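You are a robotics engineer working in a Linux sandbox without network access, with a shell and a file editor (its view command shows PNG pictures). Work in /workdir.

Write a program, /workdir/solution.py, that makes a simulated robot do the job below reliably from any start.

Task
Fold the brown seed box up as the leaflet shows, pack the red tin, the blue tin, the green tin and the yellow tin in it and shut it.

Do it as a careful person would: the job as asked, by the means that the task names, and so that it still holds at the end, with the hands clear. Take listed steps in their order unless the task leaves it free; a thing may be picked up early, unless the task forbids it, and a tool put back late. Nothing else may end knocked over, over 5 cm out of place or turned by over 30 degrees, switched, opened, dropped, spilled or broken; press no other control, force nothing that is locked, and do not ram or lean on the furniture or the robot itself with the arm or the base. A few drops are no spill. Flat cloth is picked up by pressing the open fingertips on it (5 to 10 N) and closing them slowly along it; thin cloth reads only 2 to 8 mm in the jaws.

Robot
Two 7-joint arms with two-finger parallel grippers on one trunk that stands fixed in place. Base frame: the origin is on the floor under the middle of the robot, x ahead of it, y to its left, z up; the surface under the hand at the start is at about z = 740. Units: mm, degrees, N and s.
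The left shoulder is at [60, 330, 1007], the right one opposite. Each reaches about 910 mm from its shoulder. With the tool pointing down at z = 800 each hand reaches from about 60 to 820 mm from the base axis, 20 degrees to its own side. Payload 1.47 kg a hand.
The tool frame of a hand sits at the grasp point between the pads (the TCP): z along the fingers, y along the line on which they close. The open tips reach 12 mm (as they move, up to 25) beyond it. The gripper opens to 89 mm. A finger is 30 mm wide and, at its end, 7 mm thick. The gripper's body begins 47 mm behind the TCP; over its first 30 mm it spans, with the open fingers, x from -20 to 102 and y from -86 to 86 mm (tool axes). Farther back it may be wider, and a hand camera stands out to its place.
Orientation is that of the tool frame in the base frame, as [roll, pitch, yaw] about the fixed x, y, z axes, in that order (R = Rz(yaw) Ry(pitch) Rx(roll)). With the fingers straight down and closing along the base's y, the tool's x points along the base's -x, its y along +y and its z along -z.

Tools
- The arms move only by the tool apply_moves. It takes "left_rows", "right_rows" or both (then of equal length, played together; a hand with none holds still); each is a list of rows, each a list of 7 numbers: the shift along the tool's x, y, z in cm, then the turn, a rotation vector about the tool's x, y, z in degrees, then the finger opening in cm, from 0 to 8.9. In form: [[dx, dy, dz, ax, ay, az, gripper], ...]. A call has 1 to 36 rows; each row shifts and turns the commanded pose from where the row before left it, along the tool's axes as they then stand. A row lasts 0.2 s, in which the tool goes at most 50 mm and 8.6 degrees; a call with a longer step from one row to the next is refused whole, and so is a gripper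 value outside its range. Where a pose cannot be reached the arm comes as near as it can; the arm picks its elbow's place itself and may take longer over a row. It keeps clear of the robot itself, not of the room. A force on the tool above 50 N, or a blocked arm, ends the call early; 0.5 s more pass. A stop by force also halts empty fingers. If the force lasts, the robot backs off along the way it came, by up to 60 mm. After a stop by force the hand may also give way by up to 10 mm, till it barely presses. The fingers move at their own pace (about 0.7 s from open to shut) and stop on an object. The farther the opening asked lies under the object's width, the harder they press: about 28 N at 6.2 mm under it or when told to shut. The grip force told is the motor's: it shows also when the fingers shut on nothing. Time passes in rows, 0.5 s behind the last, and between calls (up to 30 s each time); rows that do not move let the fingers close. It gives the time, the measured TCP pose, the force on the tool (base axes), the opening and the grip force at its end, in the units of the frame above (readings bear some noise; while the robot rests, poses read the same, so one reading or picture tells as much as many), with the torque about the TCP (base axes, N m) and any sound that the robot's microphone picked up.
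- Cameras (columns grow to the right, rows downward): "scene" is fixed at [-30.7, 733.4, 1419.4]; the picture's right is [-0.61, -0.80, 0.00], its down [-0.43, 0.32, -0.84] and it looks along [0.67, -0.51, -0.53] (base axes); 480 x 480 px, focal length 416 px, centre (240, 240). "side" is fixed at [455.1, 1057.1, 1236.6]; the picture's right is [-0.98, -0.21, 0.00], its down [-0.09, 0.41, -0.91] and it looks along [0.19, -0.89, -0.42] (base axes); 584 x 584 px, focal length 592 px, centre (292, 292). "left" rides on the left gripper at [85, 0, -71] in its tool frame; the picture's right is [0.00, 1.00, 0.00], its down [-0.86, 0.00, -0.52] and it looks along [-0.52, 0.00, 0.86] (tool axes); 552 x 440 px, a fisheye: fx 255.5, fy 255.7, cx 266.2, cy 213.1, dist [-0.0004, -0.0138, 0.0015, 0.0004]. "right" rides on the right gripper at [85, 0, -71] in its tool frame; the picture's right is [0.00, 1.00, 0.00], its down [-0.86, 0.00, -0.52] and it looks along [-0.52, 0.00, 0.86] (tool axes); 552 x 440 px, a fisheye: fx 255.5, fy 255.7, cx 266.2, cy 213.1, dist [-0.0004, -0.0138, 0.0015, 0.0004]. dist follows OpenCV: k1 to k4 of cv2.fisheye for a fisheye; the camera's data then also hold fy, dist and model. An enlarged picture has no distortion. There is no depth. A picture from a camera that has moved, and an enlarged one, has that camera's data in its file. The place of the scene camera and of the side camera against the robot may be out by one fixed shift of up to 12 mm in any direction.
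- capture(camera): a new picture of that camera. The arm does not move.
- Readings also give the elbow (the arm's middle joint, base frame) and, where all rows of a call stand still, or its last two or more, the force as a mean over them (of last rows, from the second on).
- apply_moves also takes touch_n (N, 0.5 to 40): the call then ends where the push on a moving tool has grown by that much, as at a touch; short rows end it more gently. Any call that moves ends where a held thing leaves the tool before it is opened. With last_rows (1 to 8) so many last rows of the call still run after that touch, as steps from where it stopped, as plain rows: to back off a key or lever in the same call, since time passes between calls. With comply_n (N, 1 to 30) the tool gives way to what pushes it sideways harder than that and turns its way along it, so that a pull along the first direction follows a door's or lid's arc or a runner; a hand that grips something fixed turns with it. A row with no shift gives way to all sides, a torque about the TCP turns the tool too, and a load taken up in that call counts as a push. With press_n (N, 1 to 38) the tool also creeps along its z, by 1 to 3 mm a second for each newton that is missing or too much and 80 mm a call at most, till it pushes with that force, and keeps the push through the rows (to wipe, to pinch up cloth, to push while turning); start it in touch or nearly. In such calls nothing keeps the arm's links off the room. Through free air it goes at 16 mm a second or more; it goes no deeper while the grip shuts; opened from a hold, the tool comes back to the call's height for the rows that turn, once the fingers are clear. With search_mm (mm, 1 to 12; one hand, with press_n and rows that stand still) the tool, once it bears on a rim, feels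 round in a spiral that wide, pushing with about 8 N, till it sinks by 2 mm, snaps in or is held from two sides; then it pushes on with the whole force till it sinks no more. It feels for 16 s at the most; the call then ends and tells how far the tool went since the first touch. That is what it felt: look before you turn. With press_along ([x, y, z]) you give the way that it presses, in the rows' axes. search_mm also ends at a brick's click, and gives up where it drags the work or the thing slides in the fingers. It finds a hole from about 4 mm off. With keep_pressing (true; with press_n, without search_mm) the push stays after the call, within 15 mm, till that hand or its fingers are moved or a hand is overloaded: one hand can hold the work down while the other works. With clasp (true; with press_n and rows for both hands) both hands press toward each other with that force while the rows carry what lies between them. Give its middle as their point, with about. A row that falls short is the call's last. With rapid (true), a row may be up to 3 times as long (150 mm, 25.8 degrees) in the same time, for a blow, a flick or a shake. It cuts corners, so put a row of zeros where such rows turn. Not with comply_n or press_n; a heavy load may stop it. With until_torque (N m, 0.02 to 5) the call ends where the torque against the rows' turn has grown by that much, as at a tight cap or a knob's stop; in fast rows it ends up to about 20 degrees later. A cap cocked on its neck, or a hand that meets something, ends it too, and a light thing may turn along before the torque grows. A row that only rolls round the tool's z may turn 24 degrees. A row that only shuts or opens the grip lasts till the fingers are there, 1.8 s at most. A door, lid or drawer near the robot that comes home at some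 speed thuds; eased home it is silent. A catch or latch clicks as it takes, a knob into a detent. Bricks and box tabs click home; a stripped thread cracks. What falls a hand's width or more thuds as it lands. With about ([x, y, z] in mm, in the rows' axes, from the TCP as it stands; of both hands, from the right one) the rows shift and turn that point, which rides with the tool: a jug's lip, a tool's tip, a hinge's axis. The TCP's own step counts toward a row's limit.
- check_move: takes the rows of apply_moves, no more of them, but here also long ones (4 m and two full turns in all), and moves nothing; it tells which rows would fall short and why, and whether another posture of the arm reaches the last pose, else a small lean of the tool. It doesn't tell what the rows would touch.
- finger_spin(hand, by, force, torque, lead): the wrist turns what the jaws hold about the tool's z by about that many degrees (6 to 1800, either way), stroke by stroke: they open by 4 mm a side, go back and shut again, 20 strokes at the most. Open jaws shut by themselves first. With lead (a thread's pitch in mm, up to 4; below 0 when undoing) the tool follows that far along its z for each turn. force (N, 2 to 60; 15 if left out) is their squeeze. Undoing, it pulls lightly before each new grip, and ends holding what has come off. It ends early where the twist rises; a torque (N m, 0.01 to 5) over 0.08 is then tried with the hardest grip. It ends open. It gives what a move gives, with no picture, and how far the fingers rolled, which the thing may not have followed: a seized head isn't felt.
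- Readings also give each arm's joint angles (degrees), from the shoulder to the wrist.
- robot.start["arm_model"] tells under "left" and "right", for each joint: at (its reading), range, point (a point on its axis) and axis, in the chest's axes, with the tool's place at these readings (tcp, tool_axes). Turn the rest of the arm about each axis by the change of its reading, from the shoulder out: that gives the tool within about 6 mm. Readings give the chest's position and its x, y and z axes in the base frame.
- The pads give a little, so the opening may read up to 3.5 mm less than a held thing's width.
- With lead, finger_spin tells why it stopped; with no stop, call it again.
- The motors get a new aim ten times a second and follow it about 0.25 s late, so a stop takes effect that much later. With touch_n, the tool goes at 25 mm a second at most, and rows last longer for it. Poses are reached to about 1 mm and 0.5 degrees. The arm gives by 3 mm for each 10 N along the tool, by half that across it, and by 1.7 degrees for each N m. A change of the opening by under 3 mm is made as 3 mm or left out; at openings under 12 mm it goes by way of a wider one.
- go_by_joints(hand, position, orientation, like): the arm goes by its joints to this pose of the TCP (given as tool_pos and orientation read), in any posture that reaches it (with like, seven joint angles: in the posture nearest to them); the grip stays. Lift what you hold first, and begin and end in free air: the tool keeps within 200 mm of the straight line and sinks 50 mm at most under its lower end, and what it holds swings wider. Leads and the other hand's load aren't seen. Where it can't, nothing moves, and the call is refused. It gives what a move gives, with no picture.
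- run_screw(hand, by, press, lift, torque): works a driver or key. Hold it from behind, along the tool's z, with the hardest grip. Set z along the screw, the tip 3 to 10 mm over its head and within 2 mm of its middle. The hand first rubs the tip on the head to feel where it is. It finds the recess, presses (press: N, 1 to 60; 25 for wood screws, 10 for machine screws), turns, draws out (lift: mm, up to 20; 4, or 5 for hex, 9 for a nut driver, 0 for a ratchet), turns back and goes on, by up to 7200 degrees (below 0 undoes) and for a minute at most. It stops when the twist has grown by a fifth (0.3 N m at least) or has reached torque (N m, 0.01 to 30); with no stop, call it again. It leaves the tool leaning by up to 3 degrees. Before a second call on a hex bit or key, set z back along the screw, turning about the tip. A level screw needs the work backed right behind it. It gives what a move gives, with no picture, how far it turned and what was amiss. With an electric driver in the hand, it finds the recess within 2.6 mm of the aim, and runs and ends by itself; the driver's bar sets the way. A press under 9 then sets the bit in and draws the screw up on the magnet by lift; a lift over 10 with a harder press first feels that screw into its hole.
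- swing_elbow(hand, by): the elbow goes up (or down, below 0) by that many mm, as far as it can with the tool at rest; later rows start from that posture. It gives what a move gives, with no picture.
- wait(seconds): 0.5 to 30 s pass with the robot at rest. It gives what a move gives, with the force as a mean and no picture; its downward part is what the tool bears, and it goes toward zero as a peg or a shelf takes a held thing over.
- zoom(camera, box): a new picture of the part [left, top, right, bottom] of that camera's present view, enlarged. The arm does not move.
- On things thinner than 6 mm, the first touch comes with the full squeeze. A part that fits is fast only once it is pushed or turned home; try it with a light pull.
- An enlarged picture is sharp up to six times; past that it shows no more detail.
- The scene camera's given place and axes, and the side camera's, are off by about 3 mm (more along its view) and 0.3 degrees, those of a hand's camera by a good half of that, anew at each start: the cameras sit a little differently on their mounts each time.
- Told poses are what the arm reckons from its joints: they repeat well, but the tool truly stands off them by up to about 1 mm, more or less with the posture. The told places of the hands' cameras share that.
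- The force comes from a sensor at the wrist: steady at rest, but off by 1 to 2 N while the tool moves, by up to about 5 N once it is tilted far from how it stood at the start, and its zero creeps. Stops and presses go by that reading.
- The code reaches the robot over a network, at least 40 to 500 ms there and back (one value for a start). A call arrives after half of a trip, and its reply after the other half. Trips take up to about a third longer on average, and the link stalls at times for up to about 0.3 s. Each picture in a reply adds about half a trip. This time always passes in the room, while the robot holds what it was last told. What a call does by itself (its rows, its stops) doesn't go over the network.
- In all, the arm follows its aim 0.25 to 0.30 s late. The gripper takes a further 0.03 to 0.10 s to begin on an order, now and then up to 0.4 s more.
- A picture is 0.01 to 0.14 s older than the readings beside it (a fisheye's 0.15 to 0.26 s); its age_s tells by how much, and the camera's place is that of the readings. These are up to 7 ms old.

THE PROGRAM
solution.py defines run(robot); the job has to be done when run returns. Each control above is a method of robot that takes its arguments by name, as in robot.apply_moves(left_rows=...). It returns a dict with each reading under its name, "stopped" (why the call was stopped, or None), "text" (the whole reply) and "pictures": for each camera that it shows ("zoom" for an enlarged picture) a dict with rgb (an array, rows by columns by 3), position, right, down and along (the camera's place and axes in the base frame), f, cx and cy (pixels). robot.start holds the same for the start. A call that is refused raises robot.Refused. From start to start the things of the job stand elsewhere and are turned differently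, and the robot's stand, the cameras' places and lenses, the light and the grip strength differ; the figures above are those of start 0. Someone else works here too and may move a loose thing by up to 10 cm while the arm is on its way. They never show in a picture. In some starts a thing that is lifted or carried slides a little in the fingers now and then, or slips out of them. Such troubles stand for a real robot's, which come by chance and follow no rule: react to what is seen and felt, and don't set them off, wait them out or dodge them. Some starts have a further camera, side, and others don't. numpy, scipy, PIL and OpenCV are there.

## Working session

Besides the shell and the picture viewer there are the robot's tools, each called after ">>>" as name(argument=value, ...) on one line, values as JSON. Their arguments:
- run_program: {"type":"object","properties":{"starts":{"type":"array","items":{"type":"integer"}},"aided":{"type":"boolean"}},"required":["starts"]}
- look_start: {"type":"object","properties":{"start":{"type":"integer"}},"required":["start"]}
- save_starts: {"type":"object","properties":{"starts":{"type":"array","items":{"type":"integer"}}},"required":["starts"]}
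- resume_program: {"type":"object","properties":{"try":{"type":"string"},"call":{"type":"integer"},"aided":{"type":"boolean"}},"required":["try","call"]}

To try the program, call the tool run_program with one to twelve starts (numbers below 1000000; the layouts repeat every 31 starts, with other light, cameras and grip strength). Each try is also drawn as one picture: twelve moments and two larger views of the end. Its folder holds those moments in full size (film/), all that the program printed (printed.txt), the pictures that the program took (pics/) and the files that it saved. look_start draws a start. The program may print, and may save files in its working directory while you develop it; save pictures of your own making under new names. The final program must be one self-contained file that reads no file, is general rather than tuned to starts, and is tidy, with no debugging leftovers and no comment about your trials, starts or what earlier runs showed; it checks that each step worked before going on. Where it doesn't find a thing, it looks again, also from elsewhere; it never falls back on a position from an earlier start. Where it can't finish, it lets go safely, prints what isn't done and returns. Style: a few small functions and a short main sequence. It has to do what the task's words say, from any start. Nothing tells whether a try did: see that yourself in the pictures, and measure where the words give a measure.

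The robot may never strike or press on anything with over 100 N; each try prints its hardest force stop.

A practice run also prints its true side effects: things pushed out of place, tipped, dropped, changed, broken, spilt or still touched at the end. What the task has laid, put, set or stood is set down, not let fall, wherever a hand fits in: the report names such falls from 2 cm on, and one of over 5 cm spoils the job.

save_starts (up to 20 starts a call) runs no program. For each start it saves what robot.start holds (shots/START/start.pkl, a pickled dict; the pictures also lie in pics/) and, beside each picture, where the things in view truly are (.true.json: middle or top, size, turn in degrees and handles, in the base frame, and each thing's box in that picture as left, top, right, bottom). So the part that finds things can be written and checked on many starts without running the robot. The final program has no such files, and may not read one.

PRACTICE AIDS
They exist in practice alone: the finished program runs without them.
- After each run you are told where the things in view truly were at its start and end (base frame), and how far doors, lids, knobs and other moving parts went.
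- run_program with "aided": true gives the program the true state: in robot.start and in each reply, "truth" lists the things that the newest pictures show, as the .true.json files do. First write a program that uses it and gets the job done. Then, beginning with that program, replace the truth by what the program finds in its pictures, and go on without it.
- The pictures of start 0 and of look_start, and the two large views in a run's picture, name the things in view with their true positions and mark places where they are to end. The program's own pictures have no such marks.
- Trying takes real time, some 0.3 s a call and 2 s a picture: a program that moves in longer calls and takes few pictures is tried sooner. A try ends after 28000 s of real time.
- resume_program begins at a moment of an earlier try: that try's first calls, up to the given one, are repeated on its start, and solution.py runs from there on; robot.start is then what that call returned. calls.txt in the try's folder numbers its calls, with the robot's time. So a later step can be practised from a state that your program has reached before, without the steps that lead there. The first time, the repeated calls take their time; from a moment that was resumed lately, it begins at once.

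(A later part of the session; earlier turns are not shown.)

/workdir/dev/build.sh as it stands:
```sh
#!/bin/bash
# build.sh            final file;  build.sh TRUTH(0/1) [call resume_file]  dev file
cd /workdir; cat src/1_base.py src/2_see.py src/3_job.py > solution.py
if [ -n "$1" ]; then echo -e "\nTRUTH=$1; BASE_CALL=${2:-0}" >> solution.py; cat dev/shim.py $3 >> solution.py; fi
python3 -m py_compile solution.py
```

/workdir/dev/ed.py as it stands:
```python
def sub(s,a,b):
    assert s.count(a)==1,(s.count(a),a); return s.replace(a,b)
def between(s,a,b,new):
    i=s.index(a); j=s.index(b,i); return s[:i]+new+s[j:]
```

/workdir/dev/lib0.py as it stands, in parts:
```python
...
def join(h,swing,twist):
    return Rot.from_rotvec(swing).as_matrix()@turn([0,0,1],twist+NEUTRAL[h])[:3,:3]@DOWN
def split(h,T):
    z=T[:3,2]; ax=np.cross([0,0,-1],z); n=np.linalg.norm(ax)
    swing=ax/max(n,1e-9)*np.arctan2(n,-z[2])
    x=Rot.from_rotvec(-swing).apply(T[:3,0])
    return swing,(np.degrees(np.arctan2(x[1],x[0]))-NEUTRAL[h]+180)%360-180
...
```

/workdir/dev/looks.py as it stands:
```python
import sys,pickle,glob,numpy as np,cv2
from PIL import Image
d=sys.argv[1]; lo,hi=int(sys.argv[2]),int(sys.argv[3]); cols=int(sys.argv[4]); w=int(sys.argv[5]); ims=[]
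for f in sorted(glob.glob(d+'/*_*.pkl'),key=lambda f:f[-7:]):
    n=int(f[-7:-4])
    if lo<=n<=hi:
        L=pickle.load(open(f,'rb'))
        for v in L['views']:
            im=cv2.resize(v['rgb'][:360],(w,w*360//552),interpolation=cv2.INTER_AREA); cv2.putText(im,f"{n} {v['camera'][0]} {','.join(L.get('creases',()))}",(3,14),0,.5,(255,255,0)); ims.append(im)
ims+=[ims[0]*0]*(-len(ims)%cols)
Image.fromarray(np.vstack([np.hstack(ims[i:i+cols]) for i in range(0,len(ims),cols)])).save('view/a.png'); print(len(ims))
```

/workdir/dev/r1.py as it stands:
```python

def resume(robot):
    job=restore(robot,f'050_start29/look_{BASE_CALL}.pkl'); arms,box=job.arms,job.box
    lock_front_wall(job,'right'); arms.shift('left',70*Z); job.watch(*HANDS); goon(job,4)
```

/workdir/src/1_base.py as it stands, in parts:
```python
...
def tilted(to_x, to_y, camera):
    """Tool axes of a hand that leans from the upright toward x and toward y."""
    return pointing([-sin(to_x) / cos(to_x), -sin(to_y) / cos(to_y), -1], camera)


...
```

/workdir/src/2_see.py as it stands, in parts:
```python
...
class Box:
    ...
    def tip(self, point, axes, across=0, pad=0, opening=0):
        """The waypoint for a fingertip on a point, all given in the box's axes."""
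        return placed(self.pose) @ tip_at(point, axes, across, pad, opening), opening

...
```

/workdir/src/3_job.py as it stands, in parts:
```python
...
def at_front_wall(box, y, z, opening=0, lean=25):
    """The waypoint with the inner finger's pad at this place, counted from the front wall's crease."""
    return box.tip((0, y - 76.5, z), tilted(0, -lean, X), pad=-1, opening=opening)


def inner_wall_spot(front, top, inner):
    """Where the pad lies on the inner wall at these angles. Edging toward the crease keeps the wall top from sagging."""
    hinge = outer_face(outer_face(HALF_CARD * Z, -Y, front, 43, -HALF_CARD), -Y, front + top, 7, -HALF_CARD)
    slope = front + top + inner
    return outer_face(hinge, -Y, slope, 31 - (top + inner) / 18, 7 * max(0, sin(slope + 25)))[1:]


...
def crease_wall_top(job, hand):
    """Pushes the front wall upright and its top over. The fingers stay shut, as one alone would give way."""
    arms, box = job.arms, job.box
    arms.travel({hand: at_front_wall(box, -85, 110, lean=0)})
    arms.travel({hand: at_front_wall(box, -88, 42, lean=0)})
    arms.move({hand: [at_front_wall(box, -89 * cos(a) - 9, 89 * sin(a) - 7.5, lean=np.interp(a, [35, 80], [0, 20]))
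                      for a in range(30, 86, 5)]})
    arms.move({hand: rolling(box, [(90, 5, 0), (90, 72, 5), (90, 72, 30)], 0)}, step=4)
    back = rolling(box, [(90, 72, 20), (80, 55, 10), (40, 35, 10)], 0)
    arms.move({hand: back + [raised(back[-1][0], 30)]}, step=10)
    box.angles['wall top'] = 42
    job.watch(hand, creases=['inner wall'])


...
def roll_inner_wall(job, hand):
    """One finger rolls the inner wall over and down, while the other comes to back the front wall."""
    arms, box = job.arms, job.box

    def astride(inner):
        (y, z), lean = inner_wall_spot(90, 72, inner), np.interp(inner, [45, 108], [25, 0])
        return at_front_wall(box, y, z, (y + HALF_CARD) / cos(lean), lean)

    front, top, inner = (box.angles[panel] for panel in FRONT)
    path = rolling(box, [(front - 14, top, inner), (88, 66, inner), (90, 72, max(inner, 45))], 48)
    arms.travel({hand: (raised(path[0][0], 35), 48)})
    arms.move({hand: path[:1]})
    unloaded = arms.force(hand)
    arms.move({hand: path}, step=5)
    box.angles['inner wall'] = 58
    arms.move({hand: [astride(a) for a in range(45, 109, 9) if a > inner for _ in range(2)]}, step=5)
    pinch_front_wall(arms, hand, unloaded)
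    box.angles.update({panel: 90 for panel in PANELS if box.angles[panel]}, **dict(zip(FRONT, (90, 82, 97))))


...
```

```bash
cd /workdir
cat > /tmp/p.py <<'E'
exec(open('dev/ed.py').read())
s=open('src/3_job.py').read()
s=sub(s,"box.tip((0, y - 76.5, z), tilted(0, -lean, X), pad=-1, opening=opening)","box.tip((40, y - 76.5, z), tilted(0, -lean, X), pad=-1, opening=opening)")
s=sub(s,'''Where the pad lies on the inner wall at these angles. Edging toward the crease keeps the wall top from sagging.''','Where the pad lies on the inner wall, next to a tab, at these angles.')
s=sub(s,"31 - (top + inner) / 18","np.interp(slope, [100, 180], [32, 37])")
s=sub(s,"[(90, 5, 0), (90, 72, 5), (90, 72, 30)]","[(90, 5, 0), (90, 45, 5), (90, 85, 10)]")
s=sub(s,"[(90, 72, 20), (80, 55, 10), (40, 35, 10)]","[(90, 80, 5), (80, 55, 0), (40, 35, 0)]")
s=sub(s,"inner_wall_spot(90, 72, inner), np.interp(inner, [45, 108], [25, 0])","inner_wall_spot(90, min(92, 156 - 0.8 * inner), inner), np.interp(inner, [30, 56], [25, 0])")
s=sub(s,"(88, 66, inner), (90, 72, max(inner, 45))]","(88, 66, inner), (90, 92, max(inner, 30))]")
s=sub(s,"for a in range(45, 109, 9) if a > inner","for a in range(30, 103, 8) if a > inner")
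s=sub(s,"min(92, 156 - 0.8 * inner)","min(92, 130 - 0.55 * inner)")
open('src/3_job.py','w').write(s)
E
python3 /tmp/p.py; dev/build.sh 1 145 dev/r1.py
```

```text
(no output)
```

>>> resume_program(try="050_start29", call=145, aided=true)

```text
start 29: the program ran to its end; ended at 821 s after 307 calls; force stops 0; side effects: tin was let fall 4 cm into its place; picture: runs/053_start29/film.png
truly, at the start (base frame, mm): brown seed box middle [637.0, 185.0, 741.0], turned 22.0 degrees; tin middle [620.0, -110.0, 758.0], turned -151.0 degrees; brown seed box inside top [636.0, 187.0, 743.0], turned 22.0 degrees; tin middle [557.0, -165.0, 758.0], turned -142.0 degrees; tin middle [676.0, -173.0, 758.0], turned -133.0 degrees; tin middle [613.0, -228.0, 758.0], turned -124.0 degrees; brown seed box left back ear middle [505.0, 237.0, 741.0], turned to 0.0 degrees (shut 90.0, open 0.0); tin board middle [617.0, -169.0, 745.0], turned -139.0 degrees; brown seed box left side middle [541.0, 147.0, 741.0], turned to 0.0 degrees (shut 90.0, open 0.0); brown seed box left lid wing middle [477.0, 330.0, 741.0], turned to 0.0 degrees (shut 90.0, open 0.0); brown seed box back wall middle [600.0, 276.0, 741.0], turned to -0.0 degrees (shut 90.0, open 0.0); brown seed box left front ear middle [579.0, 54.0, 741.0], turned to -0.0 degrees (shut 90.0, open 0.0); brown seed box lid middle [565.0, 363.0, 741.0], turned to 0.0 degrees (shut 90.0, open 0.0); brown seed box front wall middle [674.0, 94.0, 741.0], turned to -0.0 degrees (shut 90.0, open 0.0); brown seed box lid flap middle [531.0, 445.0, 741.0], turned to 0.0 degrees (shut 90.0, open 0.0); brown seed box wall top middle [683.0, 71.0, 741.0], turned to -0.0 degrees (shut 90.0, open 0.0)
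truly, at the end (base frame, mm): brown seed box middle [536.0, 169.0, 741.0], turned 90.0 degrees; tin middle [564.0, 204.0, 755.0], turned -151.0 degrees; brown seed box inside top [534.0, 169.0, 743.0], turned 90.0 degrees; tin middle [508.0, 204.0, 755.0], turned -142.0 degrees; tin middle [564.0, 134.0, 755.0], turned -134.0 degrees; tin middle [533.0, 50.0, 763.0], turned -168.0 degrees; brown seed box left side middle [535.0, 88.0, 763.0], turned to 91.8 degrees (shut 90.0, open 0.0); brown seed box right side middle [536.0, 250.0, 763.0], turned to 90.8 degrees (shut 90.0, open 0.0); brown seed box left lid wing middle [373.0, 86.0, 823.0], turned to 65.2 degrees (shut 90.0, open 0.0); brown seed box right lid wing middle [373.0, 254.0, 823.0], turned to 64.2 degrees (shut 90.0, open 0.0); brown seed box left back ear middle [464.0, 113.0, 762.0], turned to 94.1 degrees (shut 90.0, open 0.0); brown seed box right back ear middle [464.0, 226.0, 763.0], turned to 92.8 degrees (shut 90.0, open 0.0); brown seed box left front ear middle [609.0, 115.0, 762.0], turned to 89.6 degrees (shut 90.0, open 0.0); brown seed box wall top middle [609.0, 169.0, 785.0], turned to 84.9 degrees (shut 90.0, open 0.0); brown seed box inner wall middle [605.0, 169.0, 764.0], turned to 94.1 degrees (shut 90.0, open 0.0); brown seed box front wall middle [613.0, 169.0, 763.0], turned to 89.3 degrees (shut 90.0, open 0.0)
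truly, parts that move: brown seed box left back ear turns from 90 (shut) to 0 (open) degrees: 0 at the start, 0 to 94.7 on the way, 94.1 at the end; brown seed box left side turns from 90 (shut) to 0 (open) degrees: 0 at the start, 0 to 92 on the way, 91.8 at the end; brown seed box left lid wing turns from 90 (shut) to 0 (open) degrees: 0 at the start, 0 to 123.3 on the way, 65.2 at the end; brown seed box back wall turns from 90 (shut) to 0 (open) degrees: -0 at the start, -0.9 to 88.9 on the way, 36.4 at the end; brown seed box left front ear turns from 90 (shut) to 0 (open) degrees: -0 at the start, -0 to 90.3 on the way, 89.6 at the end; brown seed box lid turns from 90 (shut) to 0 (open) degrees: 0 at the start, -0.2 to 0.4 on the way, -0.2 at the end; brown seed box front wall turns from 90 (shut) to 0 (open) degrees: -0 at the start, -0 to 90.6 on the way, 89.3 at the end; brown seed box lid flap turns from 90 (shut) to 0 (open) degrees: 0 at the start, 0 to 143.9 on the way, 85.6 at the end
```

```bash
cd /workdir && cut -c1-130 runs/053*/log.txt | head -150
```

```text
147 t298 travel<crease_wall_top lF1,1,17 LBE=95 LS=92 RBE=93 RS=92 LFE=88 FW=48 RFE=88 box=426,171,741,-91,0
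149 t302 crease_wall_top lF1,1,17 FW=84 WT=3 IW=3
150 t308 crease_wall_top lF1,1,16 rF-1,0,3 LFE=90 FW=91 RFE=91 WT=86 IW=11
151 t312 crease_wall_top lF1,1,16 LFE=88 FW=41 RFE=88 WT=42 IW=1
   see154 0.96 err 0.5,1.9,-0.2 IW~0 
156 t319 roll_inner_wall lF1,0,16 
157 t326 roll_inner_wall lF1,1,16 rF0,0,4 LFE=90 FW=91 RFE=90 WT=99 IW=17
158 t331 roll_inner_wall lF1,0,16 rF3,-1,6 rw21.6 FW=88 WT=93 IW=66
159 t332 grip<pinch_front_wall lF1,1,17 rF3,-1,6 rw21.2 WT=91 IW=70
160 t334 shift<pinch_front_wall lF0,1,17 rF2,1,2 rw18.4 WT=83 IW=82
161 t335 grip<pinch_front_wall lF0,0,17 rF2,0,2 WT=81 IW=84
162 t336 shift<pinch_front_wall lF0,0,17 rF2,2,0 rw15.9 WT=76 IW=93
163 t338 grip<pinch_front_wall lF1,0,16 rF-3,1,1 rw9.2 FW=90 WT=72 IW=109
167 t343 grip<pinch_front_wall lF1,0,17 rw34.4 WT=76 IW=103
170 t347 holding lF1,0,16 rF-2,-4,10 WT=81 IW=98 heard: click, click
172 t349 shift<press lF1,1,16 rF-2,-3,15 WT=84 IW=95
174 t352 wait<lock_front_wall lF1,1,16 rF-1,-2,17 
175 t353 holding lF1,0,16 
176 t355 shift<resume box=424,171,742,-91,0
   see180 0.98 err -0.7,1.3,-0.2 
182 t368 carry 
183 t370 grip<carry lw2.8 box=425,171,743,-91,1
184 t378 carry box=575,135,751,72,2
185 t379 carry box=579,168,744,90,1
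186 t381 grip<carry lw30.0 box=579,169,742,90,0
   see191 0.26 0.13 0.12 0.90 0.99 err 0.5,0.7,-0.2 
193 t393 holding lF-3,0,7 box=579,169,741,90,0
   see199 0.97 err 2.2,2.0,-0.0 
201 t407 lift_from_beside lF-2,-1,18 BW=89 LW=2
202 t409 wait<lift_from_beside lF-2,-1,18 
203 t414 lift_from_beside lF-2,-1,18 BW=40
   see206 0.94 err 2.0,2.1,-0.1 BW~40 
207 t420 holding 
   see211 0.98 err 1.0,1.4,-0.2 
213 t431 holding rF-2,-2,5 BW=34 box=564,169,785,90,35
   see219 0.80 0.15 0.08 0.03 0.12 err 0.8,-0.9,-0.6 
221 t446 fold_flank lF-1,4,1 rF-3,-3,18 RW=122
222 t447 wait<fold_flank lF-1,4,1 rF-3,-3,18 
223 t449 fold_flank rF-2,-3,18 RW=64
   see226 0.82 0.02 0.01 0.03 0.07 err 0.4,-0.7,-0.3 RW~62 
227 t457 holding 
230 t464 holding lF-6,1,14 
   see236 0.81 0.02 0.24 0.81 0.17 err 0.8,3.4,-0.4 
238 t480 fold_flank lF-1,0,15 rF-1,-5,0 LW=123 box=564,169,785,89,35
239 t481 wait<fold_flank lF-1,0,14 rF-1,-5,0 
240 t483 fold_flank lF-1,0,15 LW=65
   see243 0.78 0.04 0.30 0.77 0.09 err 1.0,3.1,-0.0 LW~62 
245 t493 lift_from_beside lF0,0,14 rF-5,-3,-3 FL=78 box=565,169,785,89,35
246 t496 wait<lift_from_beside lF0,0,14 rF-4,-3,-3 FL=80
247 t500 lift_from_beside lF0,0,15 FL=43
249 t506 fold_flap lF1,0,13 rF-6,-3,6 FL=144 box=565,169,785,89,34
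250 t516 wait<fold_flap lF1,0,13 rF-6,-3,5 
251 t519 fold_flap lF0,0,15 FL=86 box=565,169,785,89,35
253 t522 wait<look lF0,0,15 box=565,169,785,89,34
   see254 0.79 0.03 0.18 0.80 0.11 err 0.9,3.0,-0.3 FL~88 
255 t527 holding 
258 t535 lift_from_beside BW=37 box=579,169,741,89,0
259 t538 wait<lift_from_beside 
260 t541 lift_from_beside 
   see264 0.96 err 2.4,0.9,0.2 BW~37 
   see268 0.94 err -0.9,1.1,0.6 
   tins
270 t556 carry 
271 t558 grip<carry lw2.8 box=579,169,743,89,1
272 t563 carry box=536,169,744,90,1
273 t565 grip<carry lw30.0 box=536,169,741,90,0
   see278 0.28 0.44 0.77 0.95 0.95 err 2.3,1.5,-0.2 
   tins b1,1 g-1,2 r0,1 y-1,2
   tins b2,3 g0,4 y1,4 r1,3
284 t579 pick_tin rw62.0 
285 t581 pick_tin 
286 t583 grip<pick_tin rw46.4 
287 t586 set_tin_down 
288 t590 set_tin_down  stopped in row 14 (right hand): the force on the tool changed by as much as was asked; the commanded pose n
289 t592 grip<set_tin_down rw54.5 
   see294 0.95 err 0.3,1.5,0.2 
   tins r0,1
   tins b1,1 g-1,2 y0,2
   tins g-4,2 b0,1 y-2,3
300 t603 pick_tin rw62.4 
301 t605 pick_tin 
302 t607 grip<pick_tin rw46.8 
303 t611 set_tin_down 
304 t614 set_tin_down  stopped in row 14 (right hand): the force on the tool changed by as much as was asked; the commanded pose n
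305 t616 grip<set_tin_down rw54.5 
   see310 0.95 err 0.5,1.5,0.2 
   tins b2,1 r1,0
   tins g-1,2 y0,3
   tins y2,2 g1,1
317 t631 pick_tin rw62.4 
318 t633 pick_tin 
319 t636 grip<pick_tin rw46.4 
320 t640 set_tin_down 
321 t643 set_tin_down  stopped in row 13 (right hand): the force on the tool changed by as much as was asked; the commanded pose n
322 t644 grip<set_tin_down rw54.5 
   see328 0.95 err 0.4,1.4,0.1 
   tins b1,1 g0,3 r0,0
   tins g0,-6 y0,2
   tins y0,0
334 t657 pick_tin rw62.4 
335 t659 pick_tin 
336 t661 grip<pick_tin rw46.8 
337 t665 set_tin_down rw39.2  stopped in row 16 (right hand): the held thing left the tool; the commanded pose is now the measured
Trouble: stopped in row 16 (right hand): the held thing left the tool; the commanded pose is now the measured one
338 t666 grip<let_go rw51.6 
339 t668 let_go 
340 t669 let_go 
342 t676 rearrange 
343 t678 rearrange 
   see347 0.90 err 1.7,1.4,-0.1 
   see351 0.94 err 0.5,1.4,0.2 
   tins b3,1 g1,3 r1,0
   tins g2,-7
   tins b2,0 g0,2 r0,0
   tins
   tins
   tins b0,-2 g-2,-1 r-1,-3
   tins b3,-3 g2,-2 r2,-4
Trouble: the yellow tin is nowhere to be seen
367 t708 let_go 
368 t710 grip<let_go rw80.0 
369 t711 let_go 
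371 t716 rearrange 
372 t717 rearrange 
   see376 0.90 err 1.6,1.0,-0.2 
   see380 0.95 err 0.2,1.2,0.2 
   tins b2,1 g0,3 r0,0
   tins g0,-5
   tins b2,0 g0,2 r0,-1
   tins
   tins
   tins b-1,-3 g-2,-1 r-1,-3
   tins b4,-3 g3,-1 r3,-3
Trouble: the yellow tin is nowhere to be seen
394 t744 let_go 
395 t746 grip<let_go rw79.6 
396 t747 let_go 
398 t752 rearrange 
399 t753 rearrange 
   see403 0.90 err 1.7,1.2,-0.1 
   see407 0.95 err 0.5,1.4,0.1 
   tins b2,1 g0,3 r0,0
   tins g0,-5
   tins b2,0 g0,2 r0,-1
   tins
   tins
   tins b-1,-3 g-2,-1 r-2,-3
   tins b4,-4 g2,-2 r2,-4
Trouble: the yellow tin is nowhere to be seen
421 t781 let_go 
```

View /workdir/runs/053_start29/film.png

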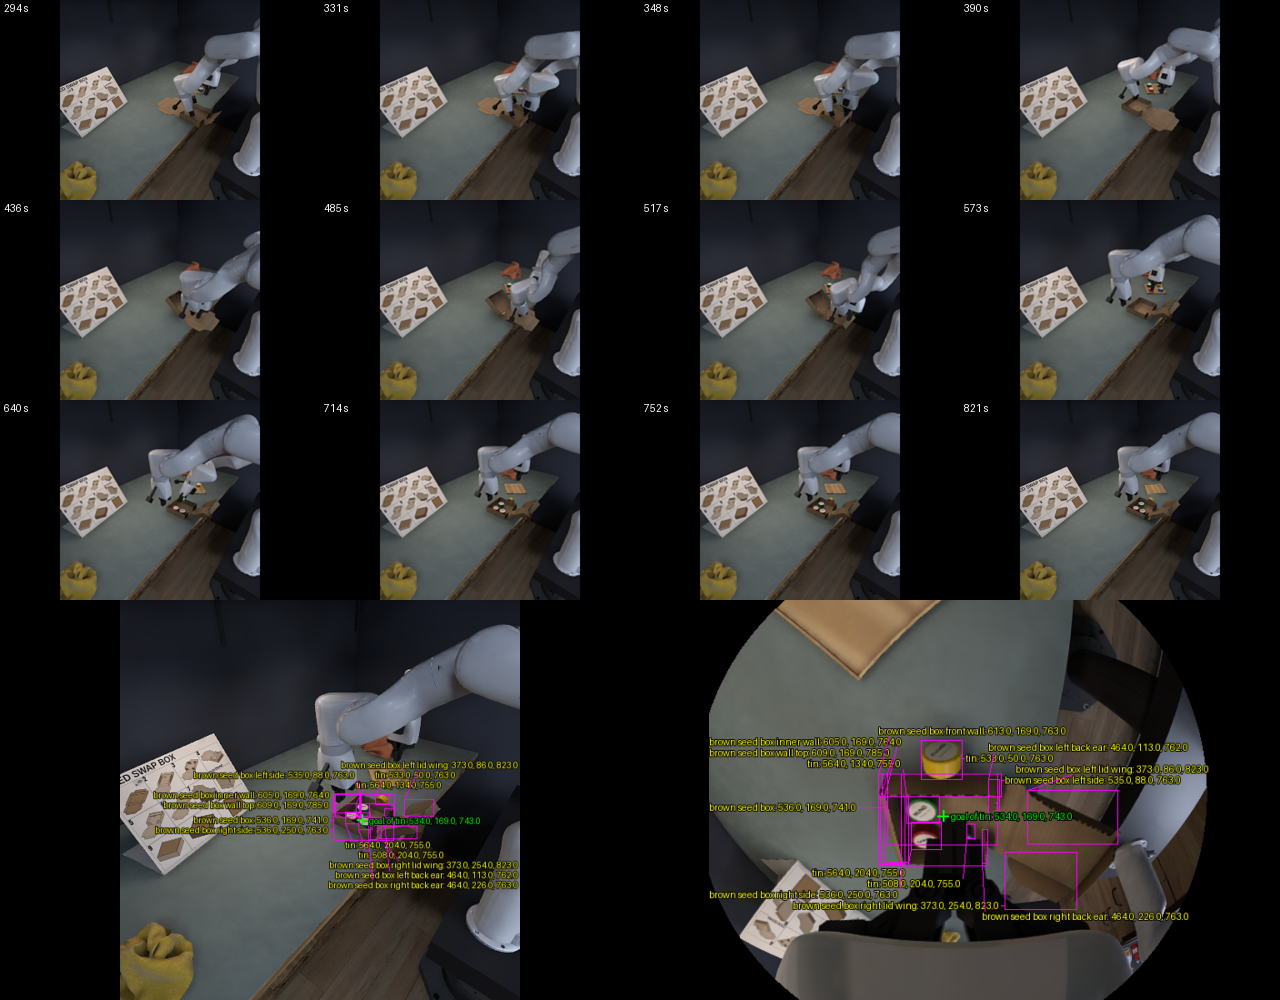

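```bash
cd /workdir
cp -r src dev/src_053
```

```text
(no output)
```

```bash
cd /workdir
cat > dev/sum.py <<'E'
import sys,glob,re,numpy as np
for d in sorted(glob.glob(f'/workdir/runs/{sys.argv[1]}*')):
    L=open(d+'/log.txt').read().split('\n'); T='\n'.join(L)
    see=[l for l in L if l.startswith('   see')]
    errs=[(max(abs(float(v)) for v in m.group(1).split(',')),l.split()[0]) for l in see[int(len(see)*.3):] if (m:=re.search(r'err (\S+)',l))]
    F=[(round(np.linalg.norm(eval(m))),l.split()[0],l.split()[2]) for l in L for m in re.findall(r' [lr]F(\S+)',l)]
    print('==',d[14:],'drags',len(re.findall(r' by \[',T)),'pinch',T.count('grip<pinch'),'err',sorted(errs)[-2:],'F',max(F),'reach',[l.split()[0] for l in L if 'out of reach' in l])
    print('  ',' '.join(m for l in see for m in re.findall(r'\S+~\S+',l)))
    k=0
    for i,l in enumerate(L):
        if re.search('Trouble|LOST|Not done|is folded|Error',l) and k<7: k+=1; print('  ',L[i-1].split()[0] if L[i-1].split() else '',l[:130])
E
dev/build.sh 1
```

```text
(no output)
```

>>> run_program(starts=[3,47,33,66], aided=true)

```text
start 3: the program ran to its end; ended at 700 s after 367 calls; force stops 0; side effects: none; picture: runs/054_start3/film.png
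truly, at the start (base frame, mm): brown seed box middle [503.0, 223.0, 741.0], turned 4.0 degrees; tin middle [447.0, -123.0, 758.0], turned -89.0 degrees; brown seed box inside top [503.0, 225.0, 743.0], turned 4.0 degrees; tin middle [466.0, -205.0, 758.0], turned -80.0 degrees; tin middle [529.0, -104.0, 758.0], turned -71.0 degrees; tin middle [548.0, -186.0, 758.0], turned -62.0 degrees; brown seed box left side middle [400.0, 216.0, 741.0], turned to 0.0 degrees (shut 90.0, open 0.0); brown seed box left front ear middle [407.0, 116.0, 741.0], turned to -0.0 degrees (shut 90.0, open 0.0); brown seed box front wall middle [510.0, 125.0, 741.0], turned to -0.0 degrees (shut 90.0, open 0.0); brown seed box left back ear middle [393.0, 313.0, 741.0], turned to 0.0 degrees (shut 90.0, open 0.0); brown seed box wall top middle [512.0, 101.0, 741.0], turned to -0.0 degrees (shut 90.0, open 0.0); brown seed box inner wall middle [514.0, 76.0, 741.0], turned to 0.0 degrees (shut 90.0, open 0.0); brown seed box back wall middle [495.0, 321.0, 741.0], turned to -0.0 degrees (shut 90.0, open 0.0); tin board middle [498.0, -154.0, 745.0], turned -77.0 degrees; brown seed box right side middle [606.0, 231.0, 741.0], turned to 0.0 degrees (shut 90.0, open 0.0); brown seed box right front ear middle [613.0, 131.0, 741.0], turned to -0.0 degrees (shut 90.0, open 0.0)
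truly, at the end (base frame, mm): brown seed box middle [537.0, 176.0, 741.0], turned 90.0 degrees; tin middle [567.0, 210.0, 755.0], turned -89.0 degrees; brown seed box inside top [535.0, 176.0, 743.0], turned 90.0 degrees; tin middle [510.0, 211.0, 755.0], turned -82.0 degrees; tin middle [567.0, 140.0, 755.0], turned -71.0 degrees; tin middle [510.0, 141.0, 755.0], turned -63.0 degrees; brown seed box right lid wing middle [535.0, 253.0, 766.0], turned to 87.8 degrees (shut 90.0, open 0.0); brown seed box left lid wing middle [534.0, 98.0, 766.0], turned to 87.8 degrees (shut 90.0, open 0.0); brown seed box right side middle [537.0, 256.0, 763.0], turned to 91.4 degrees (shut 90.0, open 0.0); brown seed box left side middle [536.0, 95.0, 763.0], turned to 91.5 degrees (shut 90.0, open 0.0); brown seed box right back ear middle [465.0, 232.0, 762.0], turned to 92.4 degrees (shut 90.0, open 0.0); brown seed box left back ear middle [465.0, 119.0, 762.0], turned to 94.0 degrees (shut 90.0, open 0.0); brown seed box left front ear middle [610.0, 121.0, 762.0], turned to 89.6 degrees (shut 90.0, open 0.0); brown seed box right front ear middle [610.0, 229.0, 762.0], turned to 89.6 degrees (shut 90.0, open 0.0); brown seed box lid middle [532.0, 176.0, 782.0], turned to 91.2 degrees (shut 90.0, open 0.0); brown seed box wall top middle [610.0, 175.0, 785.0], turned to 84.3 degrees (shut 90.0, open 0.0)
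truly, parts that move: brown seed box left side turns from 90 (shut) to 0 (open) degrees: 0 at the start, 0 to 159.5 on the way, 91.5 at the end; brown seed box left front ear turns from 90 (shut) to 0 (open) degrees: -0 at the start, -75.1 to 152.5 on the way, 89.6 at the end; brown seed box front wall turns from 90 (shut) to 0 (open) degrees: -0 at the start, -1.1 to 90.6 on the way, 89.3 at the end; brown seed box left back ear turns from 90 (shut) to 0 (open) degrees: 0 at the start, -75.1 to 164.2 on the way, 94 at the end; brown seed box wall top turns from 90 (shut) to 0 (open) degrees: -0 at the start, -0 to 86 on the way, 84.3 at the end; brown seed box inner wall turns from 90 (shut) to 0 (open) degrees: 0 at the start, 0 to 108.8 on the way, 94.7 at the end; brown seed box back wall turns from 90 (shut) to 0 (open) degrees: -0 at the start, -0.9 to 90.7 on the way, 90.7 at the end; brown seed box right side turns from 90 (shut) to 0 (open) degrees: 0 at the start, 0 to 159.5 on the way, 91.4 at the end

start 47: the program ran to its end; ended at 623 s after 268 calls; force stops 5, the hardest at 76 N; side effects: none; picture: runs/054_start47/film.png
truly, at the start (base frame, mm): brown seed box middle [580.0, 276.0, 741.0], turned -159.0 degrees; tin middle [630.0, -100.0, 758.0], turned 163.0 degrees; brown seed box inside top [581.0, 274.0, 743.0], turned -159.0 degrees; tin middle [546.0, -92.0, 758.0], turned 172.0 degrees; tin middle [622.0, -183.0, 758.0], turned -179.0 degrees; tin middle [538.0, -176.0, 758.0], turned -170.0 degrees; tin board middle [584.0, -138.0, 745.0], turned 175.0 degrees; brown seed box right side middle [484.0, 238.0, 741.0], turned to 0.0 degrees (shut 90.0, open 0.0); brown seed box right back ear middle [520.0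, 147.0, 741.0], turned to 0.0 degrees (shut 90.0, open 0.0); brown seed box right front ear middle [448.0, 332.0, 741.0], turned to -0.0 degrees (shut 90.0, open 0.0); brown seed box right lid wing middle [564.0, 61.0, 741.0], turned to 0.0 degrees (shut 90.0, open 0.0); brown seed box back wall middle [616.0, 184.0, 741.0], turned to -0.0 degrees (shut 90.0, open 0.0); brown seed box front wall middle [544.0, 367.0, 741.0], turned to -0.0 degrees (shut 90.0, open 0.0); brown seed box wall top middle [535.0, 391.0, 741.0], turned to -0.0 degrees (shut 90.0, open 0.0); brown seed box lid middle [650.0, 98.0, 741.0], turned to 0.0 degrees (shut 90.0, open 0.0); brown seed box lid flap middle [682.0, 16.0, 741.0], turned to 0.0 degrees (shut 90.0, open 0.0)
truly, at the end (base frame, mm): brown seed box middle [637.0, 169.0, 741.0], turned 90.0 degrees; tin middle [630.0, -100.0, 758.0], turned 163.0 degrees; brown seed box inside top [636.0, 169.0, 743.0], turned 90.0 degrees; tin middle [546.0, -92.0, 758.0], turned 172.0 degrees; tin middle [622.0, -183.0, 758.0], turned -179.0 degrees; tin middle [538.0, -176.0, 758.0], turned -170.0 degrees; brown seed box left back ear middle [566.0, 113.0, 762.0], turned to 93.4 degrees (shut 90.0, open 0.0); brown seed box right back ear middle [565.0, 226.0, 762.0], turned to 91.6 degrees (shut 90.0, open 0.0); brown seed box left lid wing middle [443.0, 76.0, 742.0], turned to 0.0 degrees (shut 90.0, open 0.0); brown seed box right lid wing middle [443.0, 263.0, 742.0], turned to 0.0 degrees (shut 90.0, open 0.0); brown seed box left side middle [637.0, 89.0, 763.0], turned to 91.7 degrees (shut 90.0, open 0.0); brown seed box right side middle [637.0, 250.0, 763.0], turned to 91.5 degrees (shut 90.0, open 0.0); tin board middle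 [584.0, -138.0, 745.0], turned 175.0 degrees; brown seed box back wall middle [539.0, 169.0, 742.0], turned to 0.1 degrees (shut 90.0, open 0.0); brown seed box lid middle [446.0, 169.0, 742.0], turned to -0.2 degrees (shut 90.0, open 0.0); brown seed box left front ear middle [711.0, 116.0, 762.0], turned to 89.6 degrees (shut 90.0, open 0.0)
truly, parts that move: brown seed box right side turns from 90 (shut) to 0 (open) degrees: 0 at the start, 0 to 158.5 on the way, 91.5 at the end; brown seed box right back ear turns from 90 (shut) to 0 (open) degrees: 0 at the start, -71.8 to 157.6 on the way, 91.6 at the end; brown seed box right front ear turns from 90 (shut) to 0 (open) degrees: -0 at the start, -71.8 to 155.3 on the way, 89.6 at the end; brown seed box right lid wing turns from 90 (shut) to 0 (open) degrees: 0 at the start, 0 to 0 on the way, 0 at the end; brown seed box back wall turns from 90 (shut) to 0 (open) degrees: -0 at the start, -0.1 to 0.1 on the way, 0.1 at the end; brown seed box front wall turns from 90 (shut) to 0 (open) degrees: -0 at the start, -1 to 90.6 on the way, 89.4 at the end; brown seed box wall top turns from 90 (shut) to 0 (open) degrees: -0 at the start, -0 to 84 on the way, 84 at the end; brown seed box lid turns from 90 (shut) to 0 (open) degrees: 0 at the start, -0.3 to 0 on the way, -0.2 at the end

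start 33: the program ran to its end; ended at 607 s after 278 calls; force stops 5, the hardest at 101 N; side effects: none; picture: runs/054_start33/film.png
truly, at the start (base frame, mm): brown seed box middle [625.0, 218.0, 741.0], turned 43.0 degrees; tin middle [577.0, -107.0, 758.0], turned -127.0 degrees; brown seed box inside top [623.0, 220.0, 743.0], turned 43.0 degrees; tin middle [542.0, -184.0, 758.0], turned -118.0 degrees; tin middle [653.0, -142.0, 758.0], turned -109.0 degrees; tin middle [618.0, -219.0, 758.0], turned -100.0 degrees; tin board middle [598.0, -163.0, 745.0], turned -115.0 degrees; brown seed box left back ear middle [483.0, 219.0, 741.0], turned to 0.0 degrees (shut 90.0, open 0.0); brown seed box left side middle [549.0, 147.0, 741.0], turned to 0.0 degrees (shut 90.0, open 0.0); brown seed box left lid wing middle [424.0, 295.0, 741.0], turned to 0.0 degrees (shut 90.0, open 0.0); brown seed box back wall middle [557.0, 290.0, 741.0], turned to -0.0 degrees (shut 90.0, open 0.0); brown seed box left front ear middle [618.0, 75.0, 741.0], turned to -0.0 degrees (shut 90.0, open 0.0); brown seed box lid middle [493.0, 357.0, 741.0], turned to 0.0 degrees (shut 90.0, open 0.0); brown seed box front wall middle [692.0, 147.0, 741.0], turned to -0.0 degrees (shut 90.0, open 0.0); brown seed box wall top middle [709.0, 129.0, 741.0], turned to -0.0 degrees (shut 90.0, open 0.0); brown seed box lid flap middle [433.0, 422.0, 741.0], turned to 0.0 degrees (shut 90.0, open 0.0)
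truly, at the end (base frame, mm): brown seed box middle [535.0, 169.0, 741.0], turned 90.0 degrees; tin middle [577.0, -107.0, 758.0], turned -127.0 degrees; brown seed box inside top [533.0, 169.0, 743.0], turned 90.0 degrees; tin middle [542.0, -184.0, 758.0], turned -118.0 degrees; tin middle [653.0, -142.0, 758.0], turned -109.0 degrees; tin middle [618.0, -219.0, 758.0], turned -100.0 degrees; brown seed box left side middle [535.0, 88.0, 763.0], turned to 91.7 degrees (shut 90.0, open 0.0); brown seed box right side middle [536.0, 250.0, 763.0], turned to 90.9 degrees (shut 90.0, open 0.0); brown seed box left back ear middle [464.0, 113.0, 762.0], turned to 95.3 degrees (shut 90.0, open 0.0); brown seed box right back ear middle [464.0, 226.0, 763.0], turned to 94.7 degrees (shut 90.0, open 0.0); brown seed box left front ear middle [608.0, 115.0, 762.0], turned to 89.6 degrees (shut 90.0, open 0.0); brown seed box right front ear middle [609.0, 223.0, 763.0], turned to 89.6 degrees (shut 90.0, open 0.0); brown seed box wall top middle [609.0, 169.0, 785.0], turned to 85.1 degrees (shut 90.0, open 0.0); brown seed box inner wall middle [605.0, 169.0, 764.0], turned to 93.9 degrees (shut 90.0, open 0.0); brown seed box front wall middle [612.0, 169.0, 763.0], turned to 89.3 degrees (shut 90.0, open 0.0); tin board middle [598.0, -163.0, 745.0], turned -115.0 degrees
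truly, parts that move: brown seed box left back ear turns from 90 (shut) to 0 (open) degrees: 0 at the start, -75.4 to 165.4 on the way, 95.3 at the end; brown seed box left side turns from 90 (shut) to 0 (open) degrees: 0 at the start, 0 to 159.6 on the way, 91.7 at the end; brown seed box left lid wing turns from 90 (shut) to 0 (open) degrees: 0 at the start, 0 to 0.3 on the way, 0.3 at the end; brown seed box back wall turns from 90 (shut) to 0 (open) degrees: -0 at the start, -0 to 0.1 on the way, 0 at the end; brown seed box left front ear turns from 90 (shut) to 0 (open) degrees: -0 at the start, -75.4 to 151.4 on the way, 89.6 at the end; brown seed box lid turns from 90 (shut) to 0 (open) degrees: 0 at the start, -0.1 to 0 on the way, -0.1 at the end; brown seed box front wall turns from 90 (shut) to 0 (open) degrees: -0 at the start, -1 to 90.6 on the way, 89.3 at the end; brown seed box wall top turns from 90 (shut) to 0 (open) degrees: -0 at the start, -0 to 86.4 on the way, 85.1 at the end

start 66: the program ran to its end; ended at 622 s after 282 calls; force stops 5, the hardest at 95 N; side effects: none; picture: runs/054_start66/film.png
truly, at the start (base frame, mm): brown seed box middle [585.0, 126.0, 741.0], turned 42.0 degrees; tin middle [645.0, -122.0, 758.0], turned 150.0 degrees; brown seed box inside top [584.0, 127.0, 743.0], turned 42.0 degrees; tin middle [565.0, -97.0, 758.0], turned 159.0 degrees; tin middle [620.0, -202.0, 758.0], turned 168.0 degrees; tin middle [540.0, -177.0, 758.0], turned 177.0 degrees; brown seed box left back ear middle [444.0, 130.0, 741.0], turned to 0.0 degrees (shut 90.0, open 0.0); brown seed box left lid wing middle [386.0, 208.0, 741.0], turned to 0.0 degrees (shut 90.0, open 0.0); brown seed box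 left side middle [508.0, 57.0, 741.0], turned to 0.0 degrees (shut 90.0, open 0.0); brown seed box back wall middle [520.0, 199.0, 741.0], turned to -0.0 degrees (shut 90.0, open 0.0); brown seed box lid middle [458.0, 268.0, 741.0], turned to -0.0 degrees (shut 90.0, open 0.0); tin board middle [592.0, -149.0, 745.0], turned 162.0 degrees; brown seed box left front ear middle [575.0, -18.0, 741.0], turned to -0.0 degrees (shut 90.0, open 0.0); brown seed box right back ear middle [597.0, 267.0, 741.0], turned to 0.0 degrees (shut 90.0, open 0.0); brown seed box lid flap middle [399.0, 335.0, 741.0], turned to 0.0 degrees (shut 90.0, open 0.0); brown seed box right lid wing middle [526.0, 333.0, 741.0], turned to 0.0 degrees (shut 90.0, open 0.0)
truly, at the end (base frame, mm): brown seed box middle [588.0, 169.0, 742.0], turned 90.0 degrees; tin middle [641.0, -125.0, 758.0], turned 153.0 degrees; brown seed box inside top [586.0, 169.0, 743.0], turned 90.0 degrees; tin middle [560.0, -103.0, 758.0], turned 162.0 degrees; tin middle [620.0, -206.0, 758.0], turned 171.0 degrees; tin middle [539.0, -184.0, 758.0], turned -180.0 degrees; brown seed box right side middle [588.0, 251.0, 763.0], turned to 90.9 degrees (shut 90.0, open 0.0); brown seed box left side middle [588.0, 89.0, 763.0], turned to 91.8 degrees (shut 90.0, open 0.0); brown seed box right back ear middle [516.0, 226.0, 763.0], turned to 93.3 degrees (shut 90.0, open 0.0); brown seed box left back ear middle [517.0, 113.0, 762.0], turned to 95.0 degrees (shut 90.0, open 0.0); brown seed box right lid wing middle [394.0, 263.0, 742.0], turned to 0.2 degrees (shut 90.0, open 0.0); brown seed box left lid wing middle [394.0, 76.0, 742.0], turned to 0.1 degrees (shut 90.0, open 0.0); brown seed box right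 front ear middle [662.0, 223.0, 763.0], turned to 89.6 degrees (shut 90.0, open 0.0); tin board middle [590.0, -155.0, 745.0], turned 165.0 degrees; brown seed box left front ear middle [661.0, 116.0, 762.0], turned to 89.6 degrees (shut 90.0, open 0.0); brown seed box back wall middle [490.0, 170.0, 742.0], turned to 0.0 degrees (shut 90.0, open 0.0)
truly, parts that move: brown seed box left back ear turns from 90 (shut) to 0 (open) degrees: 0 at the start, -75.9 to 165.3 on the way, 95 at the end; brown seed box left lid wing turns from 90 (shut) to 0 (open) degrees: 0 at the start, 0 to 0.1 on the way, 0.1 at the end; brown seed box left side turns from 90 (shut) to 0 (open) degrees: 0 at the start, 0 to 159.8 on the way, 91.8 at the end; brown seed box back wall turns from 90 (shut) to 0 (open) degrees: -0 at the start, -0.2 to 0.1 on the way, 0 at the end; brown seed box lid turns from 90 (shut) to 0 (open) degrees: -0 at the start, -0.1 to -0 on the way, -0.1 at the end; brown seed box left front ear turns from 90 (shut) to 0 (open) degrees: -0 at the start, -76 to 154.8 on the way, 89.6 at the end; brown seed box right back ear turns from 90 (shut) to 0 (open) degrees: 0 at the start, -71.6 to 160.2 on the way, 93.3 at the end; brown seed box lid flap turns from 90 (shut) to 0 (open) degrees: 0 at the start, 0 to 0.1 on the way, 0.1 at the end
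```

```bash
cd /workdir; python3 dev/sum.py 054
```

```text
== 054_start3 drags 3 pinch 4 err [(2.5, 'see247'), (2.9, 'see204')] F (19, '164', 'shift<press') reach []
   RS~98 LS~98 LBE~93 LFE~89 RBE~92 RFE~90 FW~50 IW~3 BW~40 RW~62 LW~61 FL~91 BW~36 BW~93 LID~60 LID~90
   see367 The box is folded, packed and shut.
== 054_start33 drags 4 pinch 3 err [(2.2, 'see273'), (2.8, 'see215')] F (21, '94', 'fold_ear') reach []
   RS~97 LS~98 LBE~95 LFE~89 RBE~95 RFE~91 FW~49 IW~0 BW~0 BW~0 BW~0 BW~0
   198 Trouble: stopped in row 7 (right hand): the force on the tool passed its limit at 77 N (the readings are from after the stop); the
   217 Trouble: stopped in row 7 (right hand): the force on the tool passed its limit at 98 N (the readings are from after the stop); the
   236 Trouble: stopped in row 7 (right hand): the force on the tool passed its limit at 50 N (the readings are from after the stop); the
   256 Trouble: stopped in row 7 (right hand): the force on the tool passed its limit at 100 N (the readings are from after the stop); th
   275 Trouble: stopped in row 7 (right hand): the force on the tool passed its limit at 101 N (the readings are from after the stop); th
   277 Not done: fold the back wall up; fold one wing of the lid in; fold the other wing and the flap in; set the tray upright; pack the 
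== 054_start47 drags 3 pinch 2 err [(3.6, 'see185'), (3.7, 'see262')] F (19, '76', 'fold_flank') reach []
   RS~96 LS~98 LBE~92 LFE~91 RBE~91 RFE~91 FW~50 IW~1 BW~0 BW~0 BW~0 BW~0
   187 Trouble: stopped in row 7 (right hand): the force on the tool passed its limit at 57 N (the readings are from after the stop); the
   206 Trouble: stopped in row 7 (right hand): the force on the tool passed its limit at 50 N (the readings are from after the stop); the
   225 Trouble: stopped in row 7 (right hand): the force on the tool passed its limit at 68 N (the readings are from after the stop); the
   245 Trouble: stopped in row 7 (right hand): the force on the tool passed its limit at 76 N (the readings are from after the stop); the
   264 Trouble: stopped in row 7 (right hand): the force on the tool passed its limit at 68 N (the readings are from after the stop); the
   266 Not done: fold the back wall up; fold one wing of the lid in; fold the other wing and the flap in; set the tray upright; pack the 
== 054_start66 drags 4 pinch 2 err [(2.0, 'see197'), (2.2, 'see217')] F (20, '77', 'shift<press') reach ['165', '173']
   RS~96 LS~98 LBE~95 LFE~89 RBE~94 RFE~91 FW~48 IW~0 BW~0 BW~0 BW~0 BW~0
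   199 Trouble: stopped in row 8 (right hand): the force on the tool passed its limit at 88 N (the readings are from after the stop); the
   219 Trouble: stopped in row 7 (right hand): the force on the tool passed its limit at 50 N (the readings are from after the stop); the
   239 Trouble: stopped in row 7 (right hand): the force on the tool passed its limit at 50 N (the readings are from after the stop); the
   259 Trouble: stopped in row 7 (right hand): the force on the tool passed its limit at 95 N (the readings are from after the stop); the
   279 Trouble: stopped in row 7 (right hand): the force on the tool passed its limit at 86 N (the readings are from after the stop); the
   281 Not done: fold the back wall up; fold one wing of the lid in; fold the other wing and the flap in; set the tray upright; pack the 
```

```bash
cd /workdir
head -22 runs/054_start66/log.txt | cut -c1-150; grep "out of reach" runs/054_start66/log.txt | cut -c1-200; sed -n '/swing_lid/,$p' runs/054_start3/log.txt | cut -c1-140; python3 dev/looks.py 054_start66 0 20 4 320
```

```text
4 t7 rearrange lw88.8 rw88.8 
5 t13 rearrange 
   see9 0.61 0.18 0.97 0.19 err 0.9,-1.9,-0.3 
11 t23 drag lF-5,0,14 rF-2,-2,5 box=586,126,742,42,0 to 496,140,-16 by [[0, 220], [0, -95]]
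12 t28 drag lF-4,0,8 rF5,0,10 box=520,138,742,-4,0
13 t29 drag box=518,137,742,-5,0
   see17 0.08 0.37 0.98 0.98 0.42 err 0.2,-1.7,0.3 
19 t40 drag lF-4,0,13 rF-2,-2,5 box=518,137,741,-5,0 to 425,170,-90 by [[-75, 175], [75, 10]]
20 t45 drag lF-1,4,8 rF4,-3,10 box=445,127,741,-59,0
21 t47 drag box=443,127,741,-59,0
   see25 0.05 0.12 0.97 0.23 0.66 err 0.1,-1.9,-0.3 
27 t57 drag lF-3,1,13 rF-3,-2,8 box=444,127,741,-59,0 to 425,170,-90 by [[-90, 85], [90, 25]]
28 t62 drag lF-4,1,11 rF3,-2,8 box=436,168,741,-87,0
29 t64 drag box=436,168,742,-87,0
   see33 0.15 0.98 0.98 0.52 0.55 err -0.7,-1.2,-0.3 
35 t74 drag lF-6,0,15 rF-3,-4,8 box=436,168,741,-87,0 to 425,170,-90 by [[-90, 70], [90, 55]]
36 t79 drag lF2,0,7 rF3,0,7 box=423,172,741,-90,0
37 t81 drag box=422,172,741,-91,0
   see41 0.98 err -0.2,-1.0,0.5 
   see45 0.98 err -1.1,-0.4,0.6 
   see49 0.97 err -0.8,-0.8,0.6 
   see52 0.97 err -0.1,0.2,0.6 
165 t394 travel<holding lF2,0,17  right hand out of reach, approached as far as the arm can: row 3 (row 3: the arm would meet the other arm; short by 9.0 mm and 0.0 degrees) [[46.5, 23.5, -34.6, 125.9
173 t407 holding lF2,1,17  right hand out of reach, approached as far as the arm can: row 3 (row 3: the arm would meet the other arm; short by 7.0 mm and 0.0 degrees) [[46.5, 23.5, -34.6, 125.9, 35.8,
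338 t641 swing_lid_over BW=31 FL=107 box=533,171,741,90,0
339 t644 travel<holding FL=105 box=534,171,741,90,0
340 t646 holding lF-2,1,8 
341 t647 shift<press lF1,1,6 box=534,171,741,89,0
344 t655 swing_lid_over lF0,0,11 LID=33 FL=90 box=534,171,742,89,0
345 t659 swing_lid_over lF-1,1,11 rw33.4 LID=37
346 t661 holding box=535,171,741,90,0
348 t664 travel<guide_wings_in lw32.7 BW=91
349 t666 guide_wings_in 
350 t669 both lF0,4,0 rF0,-3,-1 rw33.8 RW=89 LW=103 box=536,168,741,89,0
351 t672 both lF0,4,-1 rF0,-3,-1 rw33.4 LID=63 RW=93 LW=101 box=535,170,741,89,0
352 t674 both RW=89 LW=90 box=536,175,741,90,0
   see355 0.94 err -2.2,1.9,-0.4 BW~93 LID~60 
357 t681 tuck_flap_in 
358 t683 tuck_flap_in LID=67 box=537,175,741,90,0
359 t684 tuck_flap_in FL=104
360 t686 tuck_flap_in lF2,0,-2 rF-2,0,4 LID=77 FL=113 box=537,176,741,90,0
361 t690 tuck_flap_in FL=96
362 t692 tuck_flap_in LID=91 LW=88 FL=90
363 t693 tuck_flap_in 
   see367 0.98 err 1.5,0.3,-0.1 LID~90 
The box is folded, packed and shut.
real 986Traceback (most recent call last):
  File "/workdir/dev/looks.py", line 10, in <module>
    ims+=[ims[0]*0]*(-len(ims)%cols)
          ~~~^^^
IndexError: list index out of range
```

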